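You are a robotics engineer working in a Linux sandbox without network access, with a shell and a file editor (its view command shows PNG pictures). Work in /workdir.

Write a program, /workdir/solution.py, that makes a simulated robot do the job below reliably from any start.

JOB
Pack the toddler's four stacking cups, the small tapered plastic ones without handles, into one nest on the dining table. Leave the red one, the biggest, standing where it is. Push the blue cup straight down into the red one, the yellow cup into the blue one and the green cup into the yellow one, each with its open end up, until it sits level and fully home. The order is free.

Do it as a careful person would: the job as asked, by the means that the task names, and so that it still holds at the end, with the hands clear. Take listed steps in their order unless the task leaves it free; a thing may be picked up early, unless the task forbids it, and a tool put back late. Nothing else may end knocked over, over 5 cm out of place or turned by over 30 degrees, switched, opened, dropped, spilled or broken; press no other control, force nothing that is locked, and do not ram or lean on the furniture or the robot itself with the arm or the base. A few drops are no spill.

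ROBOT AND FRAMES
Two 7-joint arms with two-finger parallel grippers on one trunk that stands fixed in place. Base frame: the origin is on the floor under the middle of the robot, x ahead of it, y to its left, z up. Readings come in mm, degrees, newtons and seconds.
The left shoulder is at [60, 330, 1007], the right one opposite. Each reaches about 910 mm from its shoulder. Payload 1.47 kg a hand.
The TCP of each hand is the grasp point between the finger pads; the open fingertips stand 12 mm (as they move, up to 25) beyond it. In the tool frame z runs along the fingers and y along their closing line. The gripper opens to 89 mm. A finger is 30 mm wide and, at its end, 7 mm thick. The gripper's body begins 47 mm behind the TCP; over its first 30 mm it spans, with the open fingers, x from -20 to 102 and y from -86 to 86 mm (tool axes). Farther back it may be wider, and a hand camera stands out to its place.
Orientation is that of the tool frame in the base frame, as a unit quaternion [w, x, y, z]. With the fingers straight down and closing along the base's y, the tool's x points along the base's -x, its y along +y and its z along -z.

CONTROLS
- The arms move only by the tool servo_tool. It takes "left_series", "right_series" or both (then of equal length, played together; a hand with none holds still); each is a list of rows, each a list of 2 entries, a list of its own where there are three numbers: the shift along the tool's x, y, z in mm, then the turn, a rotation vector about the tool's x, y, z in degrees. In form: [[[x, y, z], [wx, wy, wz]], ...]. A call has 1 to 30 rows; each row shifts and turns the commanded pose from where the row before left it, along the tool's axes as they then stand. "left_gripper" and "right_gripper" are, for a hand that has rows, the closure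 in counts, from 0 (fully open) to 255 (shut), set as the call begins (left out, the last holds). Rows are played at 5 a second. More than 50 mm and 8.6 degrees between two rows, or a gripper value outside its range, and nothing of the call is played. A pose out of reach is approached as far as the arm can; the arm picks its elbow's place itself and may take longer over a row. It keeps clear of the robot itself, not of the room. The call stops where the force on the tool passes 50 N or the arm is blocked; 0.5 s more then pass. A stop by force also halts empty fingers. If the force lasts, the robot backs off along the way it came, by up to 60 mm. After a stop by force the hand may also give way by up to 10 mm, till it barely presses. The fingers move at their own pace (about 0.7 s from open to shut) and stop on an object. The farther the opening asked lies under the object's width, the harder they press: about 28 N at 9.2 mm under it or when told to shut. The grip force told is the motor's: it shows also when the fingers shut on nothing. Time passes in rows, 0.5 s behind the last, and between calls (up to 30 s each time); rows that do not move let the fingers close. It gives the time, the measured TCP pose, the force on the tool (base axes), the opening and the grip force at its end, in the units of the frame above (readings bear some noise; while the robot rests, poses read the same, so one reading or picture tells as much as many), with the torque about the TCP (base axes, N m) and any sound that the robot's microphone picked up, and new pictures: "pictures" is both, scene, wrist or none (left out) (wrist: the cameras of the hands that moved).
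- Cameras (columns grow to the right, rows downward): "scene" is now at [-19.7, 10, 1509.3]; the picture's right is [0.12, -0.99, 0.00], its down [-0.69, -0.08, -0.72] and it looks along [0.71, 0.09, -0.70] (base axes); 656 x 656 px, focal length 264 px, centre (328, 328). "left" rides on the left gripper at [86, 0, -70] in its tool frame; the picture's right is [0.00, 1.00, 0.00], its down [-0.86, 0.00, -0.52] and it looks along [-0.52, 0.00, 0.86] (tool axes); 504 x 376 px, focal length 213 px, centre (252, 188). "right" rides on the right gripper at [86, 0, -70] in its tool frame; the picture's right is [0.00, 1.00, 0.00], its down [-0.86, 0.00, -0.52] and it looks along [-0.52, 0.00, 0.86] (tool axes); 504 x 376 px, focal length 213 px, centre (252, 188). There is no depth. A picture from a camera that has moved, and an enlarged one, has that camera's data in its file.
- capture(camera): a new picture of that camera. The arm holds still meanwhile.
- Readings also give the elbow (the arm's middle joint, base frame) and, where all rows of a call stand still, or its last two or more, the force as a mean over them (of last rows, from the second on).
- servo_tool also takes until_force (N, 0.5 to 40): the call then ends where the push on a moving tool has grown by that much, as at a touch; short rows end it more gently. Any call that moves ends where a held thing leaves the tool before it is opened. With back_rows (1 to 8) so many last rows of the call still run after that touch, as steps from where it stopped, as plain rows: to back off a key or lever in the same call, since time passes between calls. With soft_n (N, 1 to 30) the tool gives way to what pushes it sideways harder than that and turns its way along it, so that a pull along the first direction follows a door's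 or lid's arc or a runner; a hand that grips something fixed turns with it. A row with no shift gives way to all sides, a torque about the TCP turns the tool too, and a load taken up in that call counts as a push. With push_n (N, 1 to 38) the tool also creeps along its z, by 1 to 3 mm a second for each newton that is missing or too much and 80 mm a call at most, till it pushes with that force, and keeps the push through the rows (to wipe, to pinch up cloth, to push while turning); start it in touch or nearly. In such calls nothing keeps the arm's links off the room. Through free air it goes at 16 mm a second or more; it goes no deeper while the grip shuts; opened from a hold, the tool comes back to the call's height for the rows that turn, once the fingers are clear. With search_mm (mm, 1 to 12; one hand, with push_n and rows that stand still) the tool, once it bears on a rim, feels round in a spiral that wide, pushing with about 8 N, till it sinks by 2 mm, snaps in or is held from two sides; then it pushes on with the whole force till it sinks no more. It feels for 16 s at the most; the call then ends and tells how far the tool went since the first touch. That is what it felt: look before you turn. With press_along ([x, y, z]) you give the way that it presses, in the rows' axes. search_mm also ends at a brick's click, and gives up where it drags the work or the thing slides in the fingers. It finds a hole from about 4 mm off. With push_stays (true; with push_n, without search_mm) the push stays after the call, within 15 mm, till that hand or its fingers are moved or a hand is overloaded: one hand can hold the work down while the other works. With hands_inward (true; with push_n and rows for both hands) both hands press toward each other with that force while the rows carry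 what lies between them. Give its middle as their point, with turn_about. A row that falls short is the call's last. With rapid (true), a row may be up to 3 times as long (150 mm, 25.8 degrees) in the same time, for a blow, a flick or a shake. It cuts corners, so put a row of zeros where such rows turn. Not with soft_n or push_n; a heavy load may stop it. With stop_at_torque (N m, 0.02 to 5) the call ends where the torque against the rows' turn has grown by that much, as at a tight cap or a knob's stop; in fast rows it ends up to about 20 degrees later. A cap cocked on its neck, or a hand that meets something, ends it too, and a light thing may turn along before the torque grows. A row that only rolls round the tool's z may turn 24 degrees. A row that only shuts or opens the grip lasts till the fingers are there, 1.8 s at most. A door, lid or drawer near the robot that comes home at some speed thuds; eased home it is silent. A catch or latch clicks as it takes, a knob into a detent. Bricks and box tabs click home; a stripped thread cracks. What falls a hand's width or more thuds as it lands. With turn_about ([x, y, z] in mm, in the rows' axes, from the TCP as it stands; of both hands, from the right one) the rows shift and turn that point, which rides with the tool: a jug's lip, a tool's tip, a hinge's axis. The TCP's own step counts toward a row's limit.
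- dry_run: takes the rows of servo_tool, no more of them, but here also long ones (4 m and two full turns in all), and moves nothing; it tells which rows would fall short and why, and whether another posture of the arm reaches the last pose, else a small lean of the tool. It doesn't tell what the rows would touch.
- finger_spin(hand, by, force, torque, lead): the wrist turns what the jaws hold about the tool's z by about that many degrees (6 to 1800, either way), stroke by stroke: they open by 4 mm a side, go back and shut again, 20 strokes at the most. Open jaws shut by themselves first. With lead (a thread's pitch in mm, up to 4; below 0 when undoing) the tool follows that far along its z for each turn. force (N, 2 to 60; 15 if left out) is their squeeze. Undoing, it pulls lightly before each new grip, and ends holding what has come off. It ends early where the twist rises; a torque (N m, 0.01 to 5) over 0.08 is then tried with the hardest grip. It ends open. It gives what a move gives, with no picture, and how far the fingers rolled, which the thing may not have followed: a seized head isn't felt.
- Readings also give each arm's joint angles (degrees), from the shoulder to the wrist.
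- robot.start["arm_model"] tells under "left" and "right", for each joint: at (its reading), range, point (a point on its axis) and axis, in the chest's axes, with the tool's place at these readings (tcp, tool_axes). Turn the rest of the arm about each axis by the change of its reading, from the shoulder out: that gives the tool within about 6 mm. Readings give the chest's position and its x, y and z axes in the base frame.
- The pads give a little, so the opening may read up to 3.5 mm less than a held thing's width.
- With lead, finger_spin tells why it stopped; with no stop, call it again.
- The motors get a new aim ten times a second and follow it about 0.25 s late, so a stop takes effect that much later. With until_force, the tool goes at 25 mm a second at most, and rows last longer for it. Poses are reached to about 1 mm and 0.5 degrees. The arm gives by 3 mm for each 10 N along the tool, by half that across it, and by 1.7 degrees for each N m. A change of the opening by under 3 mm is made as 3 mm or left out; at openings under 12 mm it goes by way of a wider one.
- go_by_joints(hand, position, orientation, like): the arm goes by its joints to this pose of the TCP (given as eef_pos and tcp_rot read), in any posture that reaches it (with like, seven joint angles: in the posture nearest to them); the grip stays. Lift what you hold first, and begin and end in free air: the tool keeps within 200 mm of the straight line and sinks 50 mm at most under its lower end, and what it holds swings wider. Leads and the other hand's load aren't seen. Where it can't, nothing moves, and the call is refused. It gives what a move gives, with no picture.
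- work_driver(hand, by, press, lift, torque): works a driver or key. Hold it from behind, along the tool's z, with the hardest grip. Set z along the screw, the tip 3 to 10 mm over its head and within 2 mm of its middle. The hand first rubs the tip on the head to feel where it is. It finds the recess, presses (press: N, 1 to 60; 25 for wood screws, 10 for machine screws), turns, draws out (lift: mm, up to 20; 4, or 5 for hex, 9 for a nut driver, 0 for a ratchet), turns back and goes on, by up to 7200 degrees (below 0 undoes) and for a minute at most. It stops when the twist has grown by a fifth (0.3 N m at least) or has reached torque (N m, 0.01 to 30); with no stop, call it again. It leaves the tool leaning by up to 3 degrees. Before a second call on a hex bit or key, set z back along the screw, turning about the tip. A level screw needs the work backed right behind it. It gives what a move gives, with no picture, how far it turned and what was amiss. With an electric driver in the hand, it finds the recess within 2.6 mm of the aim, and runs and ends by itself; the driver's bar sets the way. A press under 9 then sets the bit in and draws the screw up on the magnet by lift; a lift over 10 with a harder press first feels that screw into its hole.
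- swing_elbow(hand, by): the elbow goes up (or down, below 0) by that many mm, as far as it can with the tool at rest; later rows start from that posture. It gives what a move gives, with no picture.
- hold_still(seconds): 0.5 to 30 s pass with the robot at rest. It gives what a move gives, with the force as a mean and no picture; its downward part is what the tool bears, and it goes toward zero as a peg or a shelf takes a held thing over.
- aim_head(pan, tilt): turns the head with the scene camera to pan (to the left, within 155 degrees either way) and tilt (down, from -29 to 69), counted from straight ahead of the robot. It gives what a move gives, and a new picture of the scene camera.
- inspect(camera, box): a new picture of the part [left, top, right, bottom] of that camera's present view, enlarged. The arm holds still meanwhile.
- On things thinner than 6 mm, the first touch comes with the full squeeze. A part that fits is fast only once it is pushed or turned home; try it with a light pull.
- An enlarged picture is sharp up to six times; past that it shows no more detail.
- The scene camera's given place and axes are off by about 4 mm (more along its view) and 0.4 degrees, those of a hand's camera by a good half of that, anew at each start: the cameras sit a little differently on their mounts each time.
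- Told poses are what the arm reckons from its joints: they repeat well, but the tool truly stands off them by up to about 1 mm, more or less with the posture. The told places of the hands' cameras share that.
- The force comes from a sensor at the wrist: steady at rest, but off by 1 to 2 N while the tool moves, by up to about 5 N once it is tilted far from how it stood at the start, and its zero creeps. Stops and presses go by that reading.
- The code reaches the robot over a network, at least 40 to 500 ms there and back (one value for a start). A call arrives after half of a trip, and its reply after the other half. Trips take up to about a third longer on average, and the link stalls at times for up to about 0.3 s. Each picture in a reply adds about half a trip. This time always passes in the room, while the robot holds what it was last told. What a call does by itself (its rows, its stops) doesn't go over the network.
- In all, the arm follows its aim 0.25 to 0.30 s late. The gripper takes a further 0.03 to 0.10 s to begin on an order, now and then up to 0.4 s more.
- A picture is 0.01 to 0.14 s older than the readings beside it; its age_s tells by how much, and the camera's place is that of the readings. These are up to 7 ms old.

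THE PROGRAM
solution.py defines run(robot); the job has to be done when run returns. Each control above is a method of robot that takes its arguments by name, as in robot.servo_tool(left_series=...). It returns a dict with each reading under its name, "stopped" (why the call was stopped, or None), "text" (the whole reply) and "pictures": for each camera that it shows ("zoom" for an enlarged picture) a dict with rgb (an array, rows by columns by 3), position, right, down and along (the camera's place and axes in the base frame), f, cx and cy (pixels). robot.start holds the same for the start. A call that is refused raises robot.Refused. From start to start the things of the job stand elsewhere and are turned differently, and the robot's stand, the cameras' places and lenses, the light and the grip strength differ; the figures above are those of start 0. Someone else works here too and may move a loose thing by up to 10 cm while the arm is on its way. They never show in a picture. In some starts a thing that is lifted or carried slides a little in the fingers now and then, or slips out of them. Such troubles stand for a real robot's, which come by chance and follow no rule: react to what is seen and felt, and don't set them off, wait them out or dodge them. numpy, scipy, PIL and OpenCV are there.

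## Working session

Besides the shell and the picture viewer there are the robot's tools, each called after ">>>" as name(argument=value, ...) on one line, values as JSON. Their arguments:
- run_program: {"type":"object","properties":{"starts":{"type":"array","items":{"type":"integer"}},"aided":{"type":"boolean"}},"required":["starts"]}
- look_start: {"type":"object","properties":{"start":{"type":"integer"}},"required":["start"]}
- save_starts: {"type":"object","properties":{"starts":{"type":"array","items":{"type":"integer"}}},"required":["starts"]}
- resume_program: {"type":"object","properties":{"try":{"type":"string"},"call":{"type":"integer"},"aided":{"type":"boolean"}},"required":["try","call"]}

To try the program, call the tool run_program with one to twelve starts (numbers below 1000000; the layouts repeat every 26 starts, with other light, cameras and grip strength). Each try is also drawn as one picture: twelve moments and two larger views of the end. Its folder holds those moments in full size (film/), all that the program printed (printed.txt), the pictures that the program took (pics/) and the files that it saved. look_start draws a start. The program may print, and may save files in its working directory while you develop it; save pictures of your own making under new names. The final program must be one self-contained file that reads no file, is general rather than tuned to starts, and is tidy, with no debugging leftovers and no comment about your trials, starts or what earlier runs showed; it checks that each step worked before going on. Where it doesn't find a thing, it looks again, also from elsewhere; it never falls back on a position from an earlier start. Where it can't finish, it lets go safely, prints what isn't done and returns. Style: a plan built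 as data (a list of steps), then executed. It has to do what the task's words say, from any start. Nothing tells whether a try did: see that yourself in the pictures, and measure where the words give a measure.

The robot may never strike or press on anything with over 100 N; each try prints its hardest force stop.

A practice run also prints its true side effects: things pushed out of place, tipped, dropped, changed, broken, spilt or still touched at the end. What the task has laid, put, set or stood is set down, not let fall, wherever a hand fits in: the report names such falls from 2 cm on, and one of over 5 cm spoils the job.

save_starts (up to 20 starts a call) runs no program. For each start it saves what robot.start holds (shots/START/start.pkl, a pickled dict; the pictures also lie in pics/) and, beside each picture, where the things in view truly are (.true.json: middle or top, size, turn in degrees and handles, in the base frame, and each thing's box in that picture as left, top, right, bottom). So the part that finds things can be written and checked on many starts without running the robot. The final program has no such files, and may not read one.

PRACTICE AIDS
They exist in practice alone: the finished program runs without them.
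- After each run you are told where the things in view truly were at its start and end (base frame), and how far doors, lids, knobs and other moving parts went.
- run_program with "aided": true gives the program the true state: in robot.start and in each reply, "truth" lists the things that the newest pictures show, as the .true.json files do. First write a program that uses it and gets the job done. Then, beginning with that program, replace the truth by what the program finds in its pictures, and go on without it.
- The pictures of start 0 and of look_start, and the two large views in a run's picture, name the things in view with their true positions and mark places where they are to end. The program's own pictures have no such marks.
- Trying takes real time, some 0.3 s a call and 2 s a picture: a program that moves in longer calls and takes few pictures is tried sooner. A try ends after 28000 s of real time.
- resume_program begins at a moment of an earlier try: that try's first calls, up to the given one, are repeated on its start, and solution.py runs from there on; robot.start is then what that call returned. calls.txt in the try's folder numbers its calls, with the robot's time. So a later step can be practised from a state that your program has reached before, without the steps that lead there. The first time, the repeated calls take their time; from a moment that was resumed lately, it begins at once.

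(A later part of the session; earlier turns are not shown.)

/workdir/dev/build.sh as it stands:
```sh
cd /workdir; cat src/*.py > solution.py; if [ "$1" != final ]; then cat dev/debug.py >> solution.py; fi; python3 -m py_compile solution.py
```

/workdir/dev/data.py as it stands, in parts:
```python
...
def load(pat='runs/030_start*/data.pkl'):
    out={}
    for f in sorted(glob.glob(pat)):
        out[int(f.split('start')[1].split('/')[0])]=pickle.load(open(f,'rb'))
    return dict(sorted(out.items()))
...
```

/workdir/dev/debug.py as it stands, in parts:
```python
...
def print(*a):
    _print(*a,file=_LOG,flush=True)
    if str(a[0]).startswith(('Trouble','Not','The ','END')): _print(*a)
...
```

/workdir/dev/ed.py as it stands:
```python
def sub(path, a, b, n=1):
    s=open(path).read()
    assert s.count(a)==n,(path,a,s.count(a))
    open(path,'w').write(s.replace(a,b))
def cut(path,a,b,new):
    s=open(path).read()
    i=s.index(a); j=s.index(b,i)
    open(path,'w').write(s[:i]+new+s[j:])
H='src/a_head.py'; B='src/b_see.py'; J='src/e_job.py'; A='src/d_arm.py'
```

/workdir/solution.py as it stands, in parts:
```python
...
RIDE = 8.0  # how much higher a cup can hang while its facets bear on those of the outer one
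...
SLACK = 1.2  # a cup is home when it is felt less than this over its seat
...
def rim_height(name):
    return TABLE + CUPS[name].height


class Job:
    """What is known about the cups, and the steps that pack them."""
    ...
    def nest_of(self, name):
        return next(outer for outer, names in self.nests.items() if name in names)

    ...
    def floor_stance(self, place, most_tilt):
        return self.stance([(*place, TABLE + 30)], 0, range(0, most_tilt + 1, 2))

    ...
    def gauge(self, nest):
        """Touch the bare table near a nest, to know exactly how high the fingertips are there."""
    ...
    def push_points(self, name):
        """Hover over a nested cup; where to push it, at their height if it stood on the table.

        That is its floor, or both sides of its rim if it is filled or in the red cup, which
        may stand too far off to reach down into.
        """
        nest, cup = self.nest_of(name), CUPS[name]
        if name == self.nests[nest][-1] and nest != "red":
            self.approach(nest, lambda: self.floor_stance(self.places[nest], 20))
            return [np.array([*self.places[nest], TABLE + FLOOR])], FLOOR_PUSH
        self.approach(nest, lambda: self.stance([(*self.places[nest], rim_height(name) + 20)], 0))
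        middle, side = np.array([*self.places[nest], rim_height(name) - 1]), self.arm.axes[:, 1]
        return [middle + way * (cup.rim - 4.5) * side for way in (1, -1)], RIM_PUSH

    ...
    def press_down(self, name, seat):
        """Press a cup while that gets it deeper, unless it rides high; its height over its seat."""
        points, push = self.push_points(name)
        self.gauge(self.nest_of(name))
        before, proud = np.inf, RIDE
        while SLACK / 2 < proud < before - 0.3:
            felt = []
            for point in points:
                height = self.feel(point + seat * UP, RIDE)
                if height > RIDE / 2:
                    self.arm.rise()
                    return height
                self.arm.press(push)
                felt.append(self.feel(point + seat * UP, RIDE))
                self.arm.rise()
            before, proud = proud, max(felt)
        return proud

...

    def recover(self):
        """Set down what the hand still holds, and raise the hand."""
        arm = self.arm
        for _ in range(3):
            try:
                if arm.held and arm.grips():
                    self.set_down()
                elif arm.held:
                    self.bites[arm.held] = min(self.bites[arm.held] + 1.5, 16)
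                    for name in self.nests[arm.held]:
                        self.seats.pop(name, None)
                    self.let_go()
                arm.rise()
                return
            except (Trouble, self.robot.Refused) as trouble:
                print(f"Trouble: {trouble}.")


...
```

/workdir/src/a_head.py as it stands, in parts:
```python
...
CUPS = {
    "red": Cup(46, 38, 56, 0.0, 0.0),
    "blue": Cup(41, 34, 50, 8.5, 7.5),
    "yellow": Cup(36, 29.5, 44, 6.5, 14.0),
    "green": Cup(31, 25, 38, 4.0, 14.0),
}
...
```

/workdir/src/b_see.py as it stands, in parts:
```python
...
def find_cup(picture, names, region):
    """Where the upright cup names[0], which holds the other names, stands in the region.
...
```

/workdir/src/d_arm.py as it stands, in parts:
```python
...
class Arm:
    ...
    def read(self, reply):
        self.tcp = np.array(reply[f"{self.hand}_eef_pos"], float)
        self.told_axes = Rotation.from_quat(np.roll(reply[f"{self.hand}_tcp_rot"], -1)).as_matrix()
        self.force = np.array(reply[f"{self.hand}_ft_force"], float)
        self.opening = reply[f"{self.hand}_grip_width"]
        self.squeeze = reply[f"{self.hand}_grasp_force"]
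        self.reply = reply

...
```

```bash
cd /workdir && cat dev/load.py; python3 - <<'E'
import json,numpy as np
from PIL import Image
exec(open('src/a_head.py').read()+open('src/b_see.py').read())
def pic(n):
    d=json.load(open(f'runs/081_start193/pics/{n}.json')); d={k:np.array(v) if isinstance(v,list) else v for k,v in d.items()}
    d['rgb']=np.array(Image.open(f'runs/081_start193/pics/{n}.png').convert('RGB')); return d
for n in ['168_left','223_left','230_left','243_left','244_left','280_left','287_left']:
    p=pic(n); c=np.array([850,0.])
    print(n,p['position'],p['age_s'],find_cup(p,list(CUPS),(c-140,c+140)))
E
sed -n 128,172p runs/081_start193/calls.txt | awk '{printf "%s:(%.1f) ", $1,$2-p; p=$2}'
```

```text
src=''.join(open(f'/workdir/src/{f}.py').read() for f in('a_head','b_see','c_cal','d_arm','e_job'))
exec(src)
168_left [860.9   2.1 989.7] 0.044 (array([852.81117158,   4.59185258]), np.float64(0.9583333333333334))
223_left [849.6   5.4 990.5] 0.019 (array([852.09440417,   1.97321691]), np.float64(0.9583333333333334))
230_left [852.7   1.6 990.5] 0.021 (array([852.01210612,   2.24470574]), np.float64(0.9583333333333334))
243_left [853.3 -17.2 990.4] 0.018 (array([837.61119287, -10.9680769 ]), np.float64(0.9791666666666666))
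244_left [853.3 -18.2 989.6] 0.05 (array([837.4197089 , -11.09852559]), np.float64(0.9791666666666666))
280_left [848.2 -15.8 991. ] 0.051 (array([836.17565914, -13.65660084]), np.float64(0.9583333333333334))
287_left [850.3 -19.9 989.2] 0.023 (array([836.2253158 , -13.55159911]), np.float64(0.9791666666666666))
128:(262.7) 129:(1.8) 130:(2.1) 131:(2.7) 132:(1.4) 133:(3.6) 134:(1.2) 135:(1.6) 136:(1.3) 137:(1.5) 138:(2.0) 139:(2.2) 140:(2.4) 141:(1.5) 142:(4.4) 143:(1.3) 144:(1.6) 145:(1.2) 146:(1.8) 147:(2.3) 148:(2.2) 149:(1.5) 150:(3.7) 151:(1.2) 152:(1.7) 153:(1.3) 154:(1.9) 155:(2.2) 156:(2.6) 157:(1.4) 158:(4.2) 159:(1.2) 160:(1.7) 161:(1.2) 162:(1.8) 163:(2.3) 164:(2.4) 165:(1.4) 166:(3.5) 167:(1.2) 168:(1.7) 169:(1.3) 170:(1.8) 171:(2.3) 172:(2.6) 
```

```bash
cd /workdir && cat > dev/exp_show.py <<'E'

def run(robot):
    s=robot.start
    print(s['left_eef_pos'],s['left_grip_width'],s['left_joint angles'])
    for k in range(2):
        r=robot.capture(camera='left')
        print([(t['centre'],t['yaw'],t['tilt']) for t in r['truth'] if t['name']=='stacking cup'])
        c=np.array([850,0.]); print(find_cup(r['pictures']['left'],list(CUPS),(c-140,c+140)))
E
cat src/*.py dev/exp_show.py > solution.py
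```

```text
(no output)
```

>>> resume_program(try="081_start193", call=193, aided=true)

```text
start 193: the program ran to its end; ended at 393 s after 2 calls; force stops 0; side effects: none; picture: runs/086_start193/film.png
truly, at the start (base frame, mm): stacking cup middle [598.0, 137.0, 775.0], turned 10.0 degrees; stacking cup middle [855.0, 6.0, 778.0], turned 135.0 degrees; stacking cup middle [725.0, 132.0, 772.0], turned -49.0 degrees; stacking cup middle [829.0, 150.0, 769.0], turned 72.0 degrees
truly, at the end (base frame, mm): stacking cup middle [853.0, 3.0, 783.0], turned 12.0 degrees; stacking cup middle [853.0, 3.0, 778.0], turned 137.0 degrees; stacking cup middle [853.0, 3.0, 786.0], turned -43.0 degrees; stacking cup middle [853.0, 3.0, 787.0], turned 57.0 degrees; mug middle [912.0, -154.0, 798.0], turned -50.0 degrees; salt shaker middle [1050.0, 100.0, 794.0], turned -90.0 degrees; empty seltzer can middle [1050.0, -200.0, 811.0], turned -90.0 degrees; pepper mill middle [1150.0, 70.0, 840.0], turned -90.0 degrees; lunch box lid middle [1080.0, 298.0, 804.0], turned to -0.0 degrees (shut 0.0, open 130.0); lunch box middle [1080.0, 300.0, 775.0], turned 0.0 degrees; baby bib middle [1205.0, -122.0, 751.0], its own corners [[1056.0, -59.0, 751.0], [1114.0, -249.0, 751.0], [1341.0, -179.0, 751.0], [1283.0, 10.0, 751.0]], 100% lying open
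truly, parts that move: lunch box lid turns from 0 (shut) to 130 (open) degrees: -0 at the start, -0 to -0 on the way, -0 at the end
[851.6, 2.0, 879.9] 88.3 [17.0, 64.0, 8.3, 56.7, -20.7, 10.2, 13.8]
[([853.0, 3.0, 783.0], 12.0, 0), ([853.0, 3.0, 778.0], 137.0, 0), ([853.0, 3.0, 786.0], -43.0, 0), ([853.0, 3.0, 787.0], 57.0, 0)]
(array([852.11354865,   2.30547689]), np.float64(0.9583333333333334))
[([853.0, 3.0, 783.0], 12.0, 0), ([853.0, 3.0, 778.0], 137.0, 0), ([853.0, 3.0, 786.0], -43.0, 0), ([853.0, 3.0, 787.0], 57.0, 0)]
(array([852.06115096,   2.31242612]), np.float64(0.9583333333333334))
```

```bash
cd /workdir && cp old/solution_080.py solution.py && python3 - <<'E'
import glob,re
for f in sorted(glob.glob('runs/0[4-8]*/log.txt')):
    if f[5:8] in('074','075','076','077','078','079'): continue
    L=[l.rstrip() for l in open(f)]
    last=None;held=None
    for i,l in enumerate(L):
        if re.match(r'\d+ servo',l):
            last=l
            m=re.search(r' w([\d.]+) g([\d.]+)',l)
            if m and float(m.group(2))>10 and float(m.group(1))>50: held=float(m.group(1))
        if l.startswith('Trouble') and ('left the tool' in l or "well in the fingers" in l) and held and held>73:
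            nxt=[x for x in L[i:i+25] if "see [" in x]
            inred=any("'red', 'blue'" in x and float(x.split()[-1])>0.3 for x in nxt)
            print(f[5:-8],re.sub(r' F\[.*?\]','',last)[:95],'| INRED' if inred else '')
E
ls runs/0[4-8]*/log.txt | wc -l; for r in runs/08[01]*; do echo -n "${r#runs/}:$(wc -l < $r/calls.txt) "; done
```

```text
043_start33 116 servo put_into.pick.rise r t212.0 [663.5, -72.0, 880.8] w67.0 g0.1 STOP stopped in row 2 (r 
043_start36 108 servo put_into.pick.rise r t201.6 [665.2, -79.7, 880.4] w67.0 g0.1 STOP stopped in row 2 (r 
048_start32 119 servo put_into.pick.carry l t219.4 [588.7, -60.7, 829.5] w66.8 g0.0 STOP stopped in row 2 ( 
049_start29 11 servo bring_near.convey.carry l t22.4 [728.3, 29.7, 822.7] w66.8 g0.0 STOP stopped in row 9  
049_start29 166 servo put_into.convey.carry l t316.2 [613.6, 103.6, 821.3] w66.8 g0.0 STOP stopped in row 8 
058_start32 91 servo put_into.pick.carry r t172.5 [587.2, -59.7, 831.3] w66.8 g0.0 STOP stopped in row 1 (r 
058_start33 93 servo put_into.convey.carry r t171.9 [731.0, -44.4, 829.4] w67.7 g0.1 STOP stopped in row 5  
058_start54 78 servo put_into.convey.carry r t149.4 [721.8, -70.2, 830.3] w66.8 g0.2 STOP stopped in row 5  
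061_start62 105 servo put_into.pick.carry.reach l t222.4 [669.2, -74.7, 827.7] w66.8 g0.0 STOP stopped in r 
062_start86 81 servo put_into.pick.carry.reach l t150.6 [757.1, -82.7, 832.8] w66.7 g0.0 STOP stopped in ro 
062_start86 121 servo put_into.pick.set_fingers l t226.5 [759.3, -90.5, 824.3] w66.7 g0.2 STOP stopped in r 
063_start114 102 servo put_into.pick.carry.reach l t227.2 [727.5, -43.8, 827.7] w65.7 g0.1 STOP stopped in r 
067_start137 122 servo put_into._inj_carry.carry.reach r t251.0 [746.2, -55.7, 891.9] w64.9 g0.1 STOP stoppe 
067_start137 204 servo convey._inj_carry.carry.reach r t415.3 [728.8, -53.1, 828.0] w64.9 g0.1 STOP stopped  
082_start193 94 servo put_into.match_facets.carry.reach l t185.7 [853.9, 7.1, 835.9] w77.1 g0.1 | INRED
138
080_start182:135 080_start183:183 080_start184:178 080_start185:128 080_start186:160 080_start187:201 080_start188:193 080_start189:166 080_start190:329 080_start191:119 080_start192:145 080_start25:147 081_start193:282 081_start194:137 081_start195:114 081_start196:129 081_start197:143 081_start198:134 081_start199:154 081_start200:272 081_start201:117 081_start202:214 081_start203:114 081_start204:147 
```

```bash
cd /workdir && python3 - <<'E'
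import sys; sys.path.insert(0,'dev')
from ed import *
sub(J,'''        points, push = self.push_points(name)
        self.gauge(self.nest_of(name))
        before, proud = np.inf, RIDE
        while SLACK / 2 < proud < before - 0.3:
            felt = []
''','''        before, proud = np.inf, RIDE
        while SLACK / 2 < proud < before - 0.3:
            points, push = self.push_points(name)
            self.gauge(self.nest_of(name))
            felt = []
''')
sub(J,'''        That is its floor, or both sides of its rim if it is filled or in the red cup, which
        may stand too far off to reach down into.
        """
        nest, cup = self.nest_of(name), CUPS[name]
        if name == self.nests[nest][-1] and nest != "red":
''','''        That is its floor, or both sides of its rim if it is filled, or if it is in the red cup
        and that stands too far off to reach down into.
        """
        nest, cup = self.nest_of(name), CUPS[name]
        too_far = nest == "red" and not self.floor_stance(self.places[nest], 16)
        if name == self.nests[nest][-1] and not too_far:
''')
sub(J,'''    def recover(self):
''','''    def note_slip(self):
        """Take the lost cup deeper next time, and press its nest anew unless it was in the red."""
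        name, mouth = self.arm.held, [*self.places["red"], rim_height("red")]
        self.bites[name] = min(self.bites[name] + 1.5, 16)
        if np.linalg.norm(self.arm.tcp - mouth) > 40:
            for inner in self.nests[name]:
                self.seats.pop(inner, None)

    def recover(self):
''')
sub(J,'''                    self.bites[arm.held] = min(self.bites[arm.held] + 1.5, 16)
                    for name in self.nests[arm.held]:
                        self.seats.pop(name, None)
''','''                    self.note_slip()
''')
E
cat > dev/recheck.py <<'E'

# ======== FORCED RECHECK
_ph=Job.push_home; _once=[]
def _ph2(self,name):
    _ph(self,name)
    if name=='blue' and 'blue' in self.seats and not _once:
        _once.append(1); print('Not: forced recheck at',self.places['red'].round(),{k:round(float(v),1) for k,v in self.seats.items()})
        self.seats.pop('green',None)
    elif _once and name=='green' and name in self.seats: print('Not: green seat',round(float(self.seats[name]),1),'twists',self.twists['green'],self.places['red'].round())
Job.push_home=_ph2
E
sh dev/build.sh && cat dev/recheck.py >> solution.py && awk 'length>100' src/*.py
```

```text
(no output)
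```

>>> run_program(starts=[193,201,182,185,186,191,195,196], aided=true)

```text
start 193: the program ran to its end; ended at 346 s after 165 calls; force stops 0; side effects: none; picture: runs/087_start193/film.png
truly, at the start (base frame, mm): stacking cup middle [598.0, 137.0, 775.0], turned 10.0 degrees; stacking cup middle [855.0, 6.0, 778.0], turned 135.0 degrees; stacking cup middle [725.0, 132.0, 772.0], turned -49.0 degrees; stacking cup middle [829.0, 150.0, 769.0], turned 72.0 degrees
truly, at the end (base frame, mm): stacking cup middle [856.0, 5.0, 783.0], turned 11.0 degrees; stacking cup middle [856.0, 5.0, 778.0], turned 136.0 degrees; stacking cup middle [856.0, 5.0, 786.0], turned -44.0 degrees; stacking cup middle [856.0, 5.0, 788.0], turned 81.0 degrees
truly, parts that move: lunch box lid turns from 0 (shut) to 130 (open) degrees: -0 at the start, -0 to -0 on the way, -0 at the end
Trouble: the yellow cup has shifted.
The four cups are nested and pressed home.
END

start 201: the program ran to its end; ended at 272 s after 150 calls; force stops 0; side effects: none; picture: runs/087_start201/film.png
truly, at the start (base frame, mm): stacking cup middle [677.0, -33.0, 775.0], turned 174.0 degrees; stacking cup middle [904.0, 75.0, 778.0], turned 149.0 degrees; stacking cup middle [556.0, 83.0, 772.0], turned 3.0 degrees; stacking cup middle [598.0, 197.0, 769.0], turned -174.0 degrees
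truly, at the end (base frame, mm): stacking cup middle [904.0, 74.0, 783.0], turned -174.0 degrees; stacking cup middle [904.0, 74.0, 778.0], turned 151.0 degrees; stacking cup middle [904.0, 74.0, 786.0], turned 16.0 degrees; stacking cup middle [904.0, 74.0, 787.0], turned -174.0 degrees
truly, parts that move: lunch box lid turns from 0 (shut) to 130 (open) degrees: -0 at the start, -0 to -0 on the way, -0 at the end
The four cups are nested and pressed home.
END

start 182: the program ran to its end; ended at 404 s after 210 calls; force stops 0; side effects: none; picture: runs/087_start182/film.png
truly, at the start (base frame, mm): stacking cup middle [603.0, -15.0, 775.0], turned -28.0 degrees; stacking cup middle [784.0, -85.0, 778.0], turned -2.0 degrees; stacking cup middle [886.0, 173.0, 772.0], turned 150.0 degrees; stacking cup middle [734.0, 30.0, 769.0], turned -2.0 degrees
truly, at the end (base frame, mm): stacking cup middle [783.0, -84.0, 783.0], turned -37.0 degrees; stacking cup middle [783.0, -84.0, 778.0], turned -2.0 degrees; stacking cup middle [783.0, -84.0, 786.0], turned 108.0 degrees; stacking cup middle [783.0, -84.0, 788.0], turned -17.0 degrees
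truly, parts that move: lunch box lid turns from 0 (shut) to 130 (open) degrees: -0 at the start, -0 to -0 on the way, -0 at the end
Trouble: the right arm didn't arrive: stopped in row 1 (right hand): the held thing left the tool; the commanded pose is now the measured one.
The four cups are nested and pressed home.
END

start 185: the program ran to its end; ended at 219 s after 128 calls; force stops 0; side effects: none; picture: runs/087_start185/film.png
truly, at the start (base frame, mm): stacking cup middle [894.0, 67.0, 775.0], turned 37.0 degrees; stacking cup middle [613.0, 217.0, 778.0], turned -14.0 degrees; stacking cup middle [924.0, 193.0, 772.0], turned -75.0 degrees; stacking cup middle [755.0, 167.0, 769.0], turned 157.0 degrees
truly, at the end (base frame, mm): stacking cup middle [614.0, 217.0, 783.0], turned 46.0 degrees; stacking cup middle [614.0, 217.0, 778.0], turned -9.0 degrees; stacking cup middle [614.0, 217.0, 786.0], turned -79.0 degrees; stacking cup middle [614.0, 217.0, 787.0], turned 156.0 degrees
truly, parts that move: lunch box lid turns from 0 (shut) to 130 (open) degrees: -0 at the start, -0 to -0 on the way, -0 at the end
The four cups are nested and pressed home.
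END

start 186: the program ran to its end; ended at 305 s after 157 calls; force stops 0; side effects: none; picture: runs/087_start186/film.png
truly, at the start (base frame, mm): stacking cup middle [597.0, 41.0, 775.0], turned 14.0 degrees; stacking cup middle [841.0, -2.0, 778.0], turned -111.0 degrees; stacking cup middle [648.0, 195.0, 772.0], turned 76.0 degrees; stacking cup middle [543.0, 187.0, 769.0], turned -78.0 degrees
truly, at the end (base frame, mm): stacking cup middle [843.0, -1.0, 783.0], turned 15.0 degrees; stacking cup middle [843.0, -1.0, 778.0], turned -110.0 degrees; stacking cup middle [843.0, -1.0, 786.0], turned 70.0 degrees; stacking cup middle [843.0, -1.0, 787.0], turned -75.0 degrees
truly, parts that move: lunch box lid turns from 0 (shut) to 130 (open) degrees: -0 at the start, -0 to -0 on the way, -0 at the end
The four cups are nested and pressed home.
END

start 191: the program ran to its end; ended at 392 s after 220 calls; force stops 0; side effects: none; picture: runs/087_start191/film.png
truly, at the start (base frame, mm): stacking cup middle [762.0, -39.0, 775.0], turned -19.0 degrees; stacking cup middle [616.0, 155.0, 778.0], turned -82.0 degrees; stacking cup middle [762.0, 226.0, 772.0], turned -127.0 degrees; stacking cup middle [552.0, -22.0, 769.0], turned -94.0 degrees
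truly, at the end (base frame, mm): stacking cup middle [617.0, 155.0, 783.0], turned 43.0 degrees; stacking cup middle [617.0, 155.0, 778.0], turned -82.0 degrees; stacking cup middle [617.0, 155.0, 786.0], turned -82.0 degrees; stacking cup middle [617.0, 155.0, 788.0], turned -27.0 degrees
truly, parts that move: lunch box lid turns from 0 (shut) to 130 (open) degrees: -0 at the start, -0 to -0 on the way, -0 at the end
Trouble: the left arm didn't arrive: stopped in row 5 (left hand): the held thing left the tool; the commanded pose is now the measured one.
Trouble: the right arm didn't arrive: stopped in row 5 (right hand): the held thing left the tool; the commanded pose is now the measured one.
Trouble: the right arm didn't arrive: stopped in row 7 (right hand): the held thing left the tool; the commanded pose is now the measured one.
The four cups are nested and pressed home.
END

start 195: the program ran to its end; ended at 201 s after 114 calls; force stops 0; side effects: none; picture: runs/087_start195/film.png
truly, at the start (base frame, mm): stacking cup middle [572.0, -28.0, 775.0], turned -133.0 degrees; stacking cup middle [752.0, 143.0, 778.0], turned -72.0 degrees; stacking cup middle [848.0, 253.0, 772.0], turned 88.0 degrees; stacking cup middle [619.0, 212.0, 769.0], turned 137.0 degrees
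truly, at the end (base frame, mm): stacking cup middle [752.0, 143.0, 783.0], turned -105.0 degrees; stacking cup middle [752.0, 143.0, 778.0], turned -70.0 degrees; stacking cup middle [752.0, 143.0, 786.0], turned 85.0 degrees; stacking cup middle [752.0, 143.0, 788.0], turned 140.0 degrees
truly, parts that move: lunch box lid turns from 0 (shut) to 130 (open) degrees: -0 at the start, -0 to -0 on the way, -0 at the end
The four cups are nested and pressed home.
END

start 196: the program ran to its end; ended at 268 s after 145 calls; force stops 0; side effects: none; picture: runs/087_start196/film.png
truly, at the start (base frame, mm): stacking cup middle [711.0, -71.0, 775.0], turned 146.0 degrees; stacking cup middle [752.0, 73.0, 778.0], turned 119.0 degrees; stacking cup middle [917.0, 143.0, 772.0], turned 152.0 degrees; stacking cup middle [581.0, 133.0, 769.0], turned -38.0 degrees
truly, at the end (base frame, mm): stacking cup middle [752.0, 73.0, 783.0], turned 155.0 degrees; stacking cup middle [752.0, 73.0, 778.0], turned 120.0 degrees; stacking cup middle [752.0, 73.0, 786.0], turned 145.0 degrees; stacking cup middle [752.0, 73.0, 788.0], turned -45.0 degrees
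truly, parts that move: lunch box lid turns from 0 (shut) to 130 (open) degrees: -0 at the start, -0 to -0 on the way, -0 at the end
The four cups are nested and pressed home.
END
```

```bash
cd /workdir && echo 'PLAN=[Step(_ph2,s.cups) if s.action is _ph else s for s in PLAN]' >> dev/recheck.py && sh dev/build.sh && cat dev/recheck.py >> solution.py
```

```text
(no output)
```

>>> run_program(starts=[193,201,182,185,186,195,196,197], aided=true)

```text
start 193: the program ran to its end; ended at 375 s after 183 calls; force stops 0; side effects: none; picture: runs/088_start193/film.png
truly, at the start (base frame, mm): stacking cup middle [598.0, 137.0, 775.0], turned 10.0 degrees; stacking cup middle [855.0, 6.0, 778.0], turned 135.0 degrees; stacking cup middle [725.0, 132.0, 772.0], turned -49.0 degrees; stacking cup middle [829.0, 150.0, 769.0], turned 72.0 degrees
truly, at the end (base frame, mm): stacking cup middle [856.0, 9.0, 783.0], turned 7.0 degrees; stacking cup middle [856.0, 9.0, 778.0], turned 132.0 degrees; stacking cup middle [856.0, 9.0, 786.0], turned -48.0 degrees; stacking cup middle [856.0, 9.0, 787.0], turned 77.0 degrees
truly, parts that move: lunch box lid turns from 0 (shut) to 130 (open) degrees: -0 at the start, -0 to -0 on the way, -0 at the end
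Not: forced recheck at [853.   6.] {'yellow': 6.6, 'green': 4.5, 'blue': 9.1}
Not: green seat 4.0 twists 2 [854.   5.]
The four cups are nested and pressed home.
END

start 201: the program ran to its end; ended at 306 s after 168 calls; force stops 0; side effects: none; picture: runs/088_start201/film.png
truly, at the start (base frame, mm): stacking cup middle [677.0, -33.0, 775.0], turned 174.0 degrees; stacking cup middle [904.0, 75.0, 778.0], turned 149.0 degrees; stacking cup middle [556.0, 83.0, 772.0], turned 3.0 degrees; stacking cup middle [598.0, 197.0, 769.0], turned -174.0 degrees
truly, at the end (base frame, mm): stacking cup middle [902.0, 74.0, 783.0], turned -173.0 degrees; stacking cup middle [902.0, 74.0, 778.0], turned 152.0 degrees; stacking cup middle [902.0, 74.0, 786.0], turned 17.0 degrees; stacking cup middle [902.0, 74.0, 787.0], turned -173.0 degrees
truly, parts that move: lunch box lid turns from 0 (shut) to 130 (open) degrees: -0 at the start, -0 to -0 on the way, -0 at the end
Not: forced recheck at [902.  76.] {'yellow': 6.7, 'green': 4.2, 'blue': 8.5}
Not: green seat 3.8 twists 0 [902.  76.]
The four cups are nested and pressed home.
END

start 182: the program ran to its end; ended at 289 s after 162 calls; force stops 0; side effects: none; picture: runs/088_start182/film.png
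truly, at the start (base frame, mm): stacking cup middle [603.0, -15.0, 775.0], turned -28.0 degrees; stacking cup middle [784.0, -85.0, 778.0], turned -2.0 degrees; stacking cup middle [886.0, 173.0, 772.0], turned 150.0 degrees; stacking cup middle [734.0, 30.0, 769.0], turned -2.0 degrees
truly, at the end (base frame, mm): stacking cup middle [786.0, -83.0, 783.0], turned -36.0 degrees; stacking cup middle [786.0, -83.0, 778.0], turned -1.0 degrees; stacking cup middle [786.0, -83.0, 785.0], turned 134.0 degrees; stacking cup middle [786.0, -83.0, 787.0], turned -11.0 degrees
truly, parts that move: lunch box lid turns from 0 (shut) to 130 (open) degrees: -0 at the start, -0 to -0 on the way, -0 at the end
Trouble: the yellow cup has shifted.
Not: forced recheck at [786. -83.] {'yellow': 6.6, 'green': 4.2, 'blue': 8.4}
Not: green seat 3.0 twists 0 [787. -85.]
The four cups are nested and pressed home.
END

start 185: the program ran to its end; ended at 326 s after 181 calls; force stops 0; side effects: none; picture: runs/088_start185/film.png
truly, at the start (base frame, mm): stacking cup middle [894.0, 67.0, 775.0], turned 37.0 degrees; stacking cup middle [613.0, 217.0, 778.0], turned -14.0 degrees; stacking cup middle [924.0, 193.0, 772.0], turned -75.0 degrees; stacking cup middle [755.0, 167.0, 769.0], turned 157.0 degrees
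truly, at the end (base frame, mm): stacking cup middle [615.0, 216.0, 783.0], turned 42.0 degrees; stacking cup middle [615.0, 216.0, 778.0], turned -13.0 degrees; stacking cup middle [615.0, 216.0, 785.0], turned -83.0 degrees; stacking cup middle [615.0, 216.0, 787.0], turned 177.0 degrees
truly, parts that move: lunch box lid turns from 0 (shut) to 130 (open) degrees: -0 at the start, -0 to -0 on the way, -0 at the end
Trouble: the green cup has shifted.
Not: forced recheck at [614. 217.] {'yellow': 6.6, 'green': 4.4, 'blue': 8.9}
Not: green seat 2.7 twists 2 [615. 217.]
The four cups are nested and pressed home.
END

start 186: the program ran to its end; ended at 339 s after 171 calls; force stops 0; side effects: none; picture: runs/088_start186/film.png
truly, at the start (base frame, mm): stacking cup middle [597.0, 41.0, 775.0], turned 14.0 degrees; stacking cup middle [841.0, -2.0, 778.0], turned -111.0 degrees; stacking cup middle [648.0, 195.0, 772.0], turned 76.0 degrees; stacking cup middle [543.0, 187.0, 769.0], turned -78.0 degrees
truly, at the end (base frame, mm): stacking cup middle [841.0, -2.0, 783.0], turned 15.0 degrees; stacking cup middle [841.0, -2.0, 778.0], turned -110.0 degrees; stacking cup middle [841.0, -2.0, 786.0], turned 70.0 degrees; stacking cup middle [841.0, -2.0, 787.0], turned -75.0 degrees
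truly, parts that move: lunch box lid turns from 0 (shut) to 130 (open) degrees: -0 at the start, -0 to -0 on the way, -0 at the end
Not: forced recheck at [841.  -1.] {'yellow': 6.5, 'green': 4.6, 'blue': 8.6}
Not: green seat 4.6 twists 1 [841.  -0.]
The four cups are nested and pressed home.
END

start 195: the program ran to its end; ended at 228 s after 129 calls; force stops 0; side effects: none; picture: runs/088_start195/film.png
truly, at the start (base frame, mm): stacking cup middle [572.0, -28.0, 775.0], turned -133.0 degrees; stacking cup middle [752.0, 143.0, 778.0], turned -72.0 degrees; stacking cup middle [848.0, 253.0, 772.0], turned 88.0 degrees; stacking cup middle [619.0, 212.0, 769.0], turned 137.0 degrees
truly, at the end (base frame, mm): stacking cup middle [752.0, 142.0, 783.0], turned -107.0 degrees; stacking cup middle [752.0, 142.0, 778.0], turned -72.0 degrees; stacking cup middle [752.0, 142.0, 785.0], turned 83.0 degrees; stacking cup middle [752.0, 142.0, 787.0], turned 138.0 degrees
truly, parts that move: lunch box lid turns from 0 (shut) to 130 (open) degrees: -0 at the start, -0 to -0 on the way, -0 at the end
Not: forced recheck at [751. 143.] {'yellow': 6.6, 'green': 4.3, 'blue': 8.4}
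Not: green seat 3.1 twists 0 [751. 143.]
The four cups are nested and pressed home.
END

start 196: the program ran to its end; ended at 325 s after 173 calls; force stops 0; side effects: none; picture: runs/088_start196/film.png
truly, at the start (base frame, mm): stacking cup middle [711.0, -71.0, 775.0], turned 146.0 degrees; stacking cup middle [752.0, 73.0, 778.0], turned 119.0 degrees; stacking cup middle [917.0, 143.0, 772.0], turned 152.0 degrees; stacking cup middle [581.0, 133.0, 769.0], turned -38.0 degrees
truly, at the end (base frame, mm): stacking cup middle [753.0, 73.0, 783.0], turned 155.0 degrees; stacking cup middle [753.0, 73.0, 778.0], turned 120.0 degrees; stacking cup middle [753.0, 73.0, 785.0], turned 145.0 degrees; stacking cup middle [753.0, 73.0, 787.0], turned -45.0 degrees
truly, parts that move: lunch box lid turns from 0 (shut) to 130 (open) degrees: -0 at the start, -0 to -0 on the way, -0 at the end
Trouble: the yellow cup isn't well in the fingers.
Not: forced recheck at [752.  73.] {'yellow': 6.3, 'green': 4.3, 'blue': 8.7}
Not: green seat 2.5 twists 0 [753.  73.]
The four cups are nested and pressed home.
END

start 197: the program ran to its end; ended at 261 s after 150 calls; force stops 0; side effects: none; picture: runs/088_start197/film.png
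truly, at the start (base frame, mm): stacking cup middle [571.0, -101.0, 775.0], turned 92.0 degrees; stacking cup middle [830.0, 14.0, 778.0], turned 18.0 degrees; stacking cup middle [633.0, 206.0, 772.0], turned -116.0 degrees; stacking cup middle [567.0, 58.0, 769.0], turned 57.0 degrees
truly, at the end (base frame, mm): stacking cup middle [827.0, 17.0, 783.0], turned 119.0 degrees; stacking cup middle [827.0, 17.0, 778.0], turned 19.0 degrees; stacking cup middle [827.0, 17.0, 786.0], turned -116.0 degrees; stacking cup middle [827.0, 17.0, 787.0], turned 74.0 degrees
truly, parts that move: lunch box lid turns from 0 (shut) to 130 (open) degrees: -0 at the start, -0 to -0 on the way, -0 at the end
Trouble: the green cup has shifted.
Not: forced recheck at [830.  14.] {'yellow': 6.6, 'green': 4.3, 'blue': 8.7}
Not: green seat 4.3 twists 0 [830.  15.]
The four cups are nested and pressed home.
END
```

```bash
cd /workdir && cat dev/seats.py | head -30; ls start0/pics; python3 - <<'E'
import json,glob
f=sorted(glob.glob('shots/*/pics/*scene*.true.json'))[0]
d=json.load(open(f))
T=d if isinstance(d,list) else d.get('things',d)
for t in T:
    if 'cup' in str(t)[:80]: print(t)
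E
```

```text
import sys,re,glob
OUT={'b':'r','y':'b','g':'y'}
rows=[]
for d in sorted(sum([glob.glob(f'/workdir/runs/{p}_start*') for p in sys.argv[1:]],[])):
    T={};turn=None;prev=None
    for l in open(d+'/log.txt'):
        if 'TRUE' in l:
            for c,xyz,y,t in re.findall(r'(\w)\[([^\]]*)\]y(-?\d+)(?:T([\d.]+))?',l): T[c]=([float(v) for v in xyz.split(',')],int(y),float(t or 0))
        if l.startswith('turn'): turn=float(l.split()[1])
        if l.startswith('seat'):
            c=l.split()[1][0]; rel=T[c][1]-T[OUT[c]][1]; th=(rel%22.5)-11.25
            rows.append((c,d.split('/')[-1],th,float(l.split()[2]),T[c][2],turn,None if turn is None or prev is None else rel-prev)); prev=rel; turn=None
if __name__=='__main__':
  for c in 'byg':
    print(c,' '.join(f"{r[2]:.0f}:{r[3]}"+(f"T{r[4]:.0f}" if r[4]>1 else '') for r in sorted(rows,key=lambda r:abs(r[2])) if r[0]==c))
    print('  turns',' '.join(f"{r[5]:.0f}>{r[6]}" for r in rows if r[0]==c and r[6] is not None))
000_left.json
000_left.png
000_right.json
000_right.png
000_scene.json
000_scene.png
{'name': 'stacking cup', 'centre': [603.0, -15.0, 775.0], 'size': [82.0, 82.0, 50.0], 'yaw': -28.0, 'tilt': 0, 'foot_top_z': [750.0, 800.0], 'box': [344, 341, 368, 366]}
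{'name': 'stacking cup', 'centre': [784.0, -85.0, 778.0], 'size': [92.0, 92.0, 56.0], 'yaw': -2.0, 'tilt': 0, 'foot_top_z': [750.0, 806.0], 'box': [364, 309, 387, 333]}
{'name': 'stacking cup', 'centre': [886.0, 173.0, 772.0], 'size': [72.0, 72.0, 44.0], 'yaw': 150.0, 'tilt': 0, 'foot_top_z': [750.0, 794.0], 'box': [308, 293, 324, 310]}
{'name': 'stacking cup', 'centre': [734.0, 30.0, 769.0], 'size': [62.0, 62.0, 38.0], 'yaw': -2.0, 'tilt': 0, 'foot_top_z': [750.0, 788.0], 'box': [338, 320, 354, 337]}
```

View /workdir/runs/088_start196/film.png

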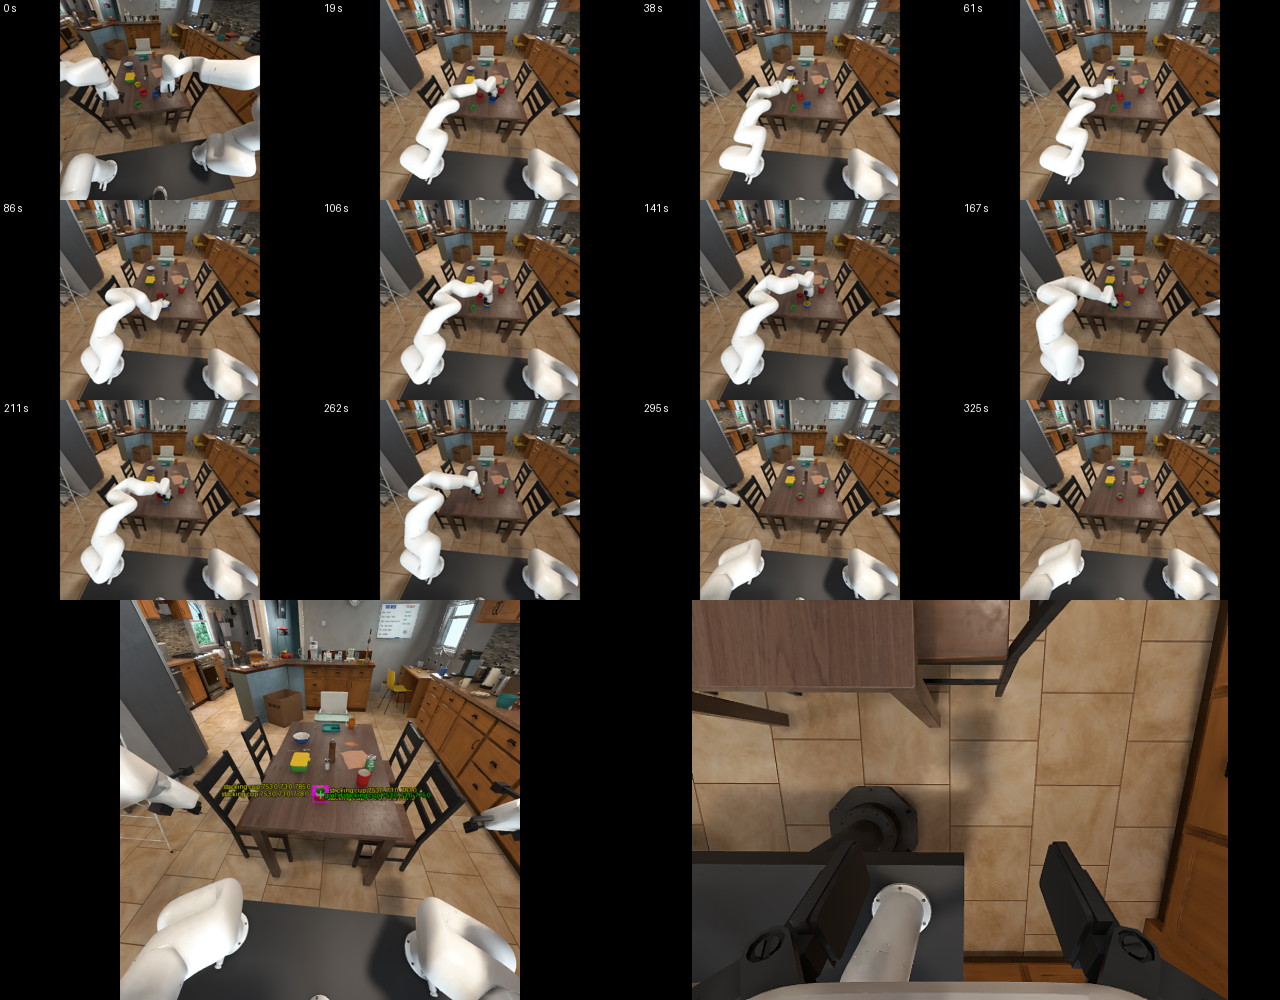

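```bash
cd /workdir && python3 -c "
from PIL import Image
a=Image.open('runs/088_start196/film.png').crop((210,775,450,810)).resize((1440,210),Image.LANCZOS)
b=Image.open('start0/pics/000_scene.png').convert('RGB'); print(b.size)
b=b.crop((180,250,600,400)).resize((1440,514),Image.LANCZOS)
o=Image.new('RGB',(1440,724)); o.paste(a,(0,0)); o.paste(b,(0,210)); o.save('/tmp/g.png')"
```

```text
(656, 656)
```

View /tmp/g.png

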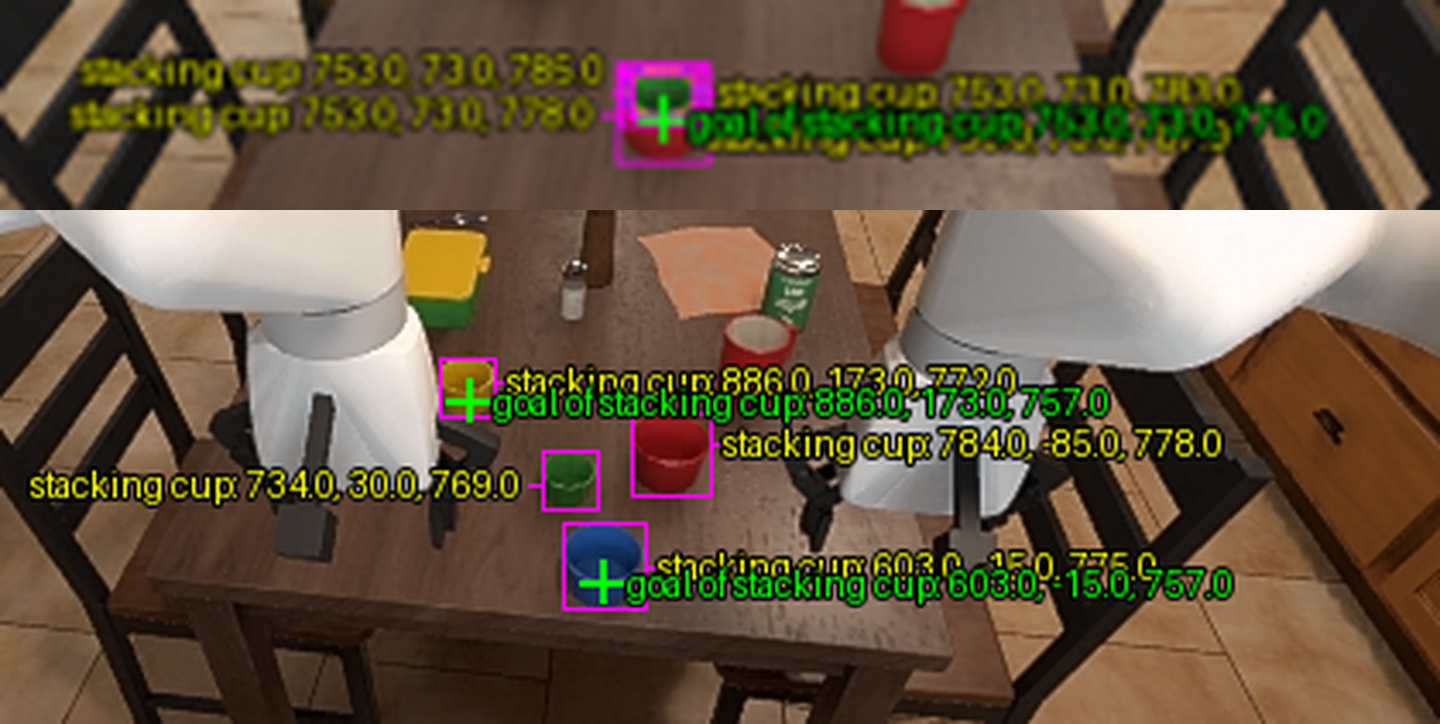

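```bash
cd /workdir && sh dev/build.sh final && cp solution.py old/solution_089.py && md5sum solution.py && awk 'length>100' solution.py; grep -n -i -E "truth|debug|open\(|pickle|start [0-9]" solution.py; diff old/solution_080.py solution.py; python3 -m pyflakes solution.py 2>&1 | head
```

```text
c023d965dc27c157f218cb9c07219bf9  solution.py
916,917c916,917
<         That is its floor, or both sides of its rim if it is filled or in the red cup, which
<         may stand too far off to reach down into.
---
>         That is its floor, or both sides of its rim if it is filled, or if it is in the red cup
>         and that stands too far off to reach down into.
920c920,921
<         if name == self.nests[nest][-1] and nest != "red":
---
>         too_far = nest == "red" and not self.floor_stance(self.places[nest], 16)
>         if name == self.nests[nest][-1] and not too_far:
965,966d965
<         points, push = self.push_points(name)
<         self.gauge(self.nest_of(name))
968a968,969
>             points, push = self.push_points(name)
>             self.gauge(self.nest_of(name))
1126a1128,1135
>     def note_slip(self):
>         """Take the lost cup deeper next time, and press its nest anew unless it was in the red."""
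>         name, mouth = self.arm.held, [*self.places["red"], rim_height("red")]
>         self.bites[name] = min(self.bites[name] + 1.5, 16)
>         if np.linalg.norm(self.arm.tcp - mouth) > 40:
>             for inner in self.nests[name]:
>                 self.seats.pop(inner, None)
> 
1135,1137c1144
<                     self.bites[arm.held] = min(self.bites[arm.held] + 1.5, 16)
<                     for name in self.nests[arm.held]:
<                         self.seats.pop(name, None)
---
>                     self.note_slip()
python3.13: No module named pyflakes
```

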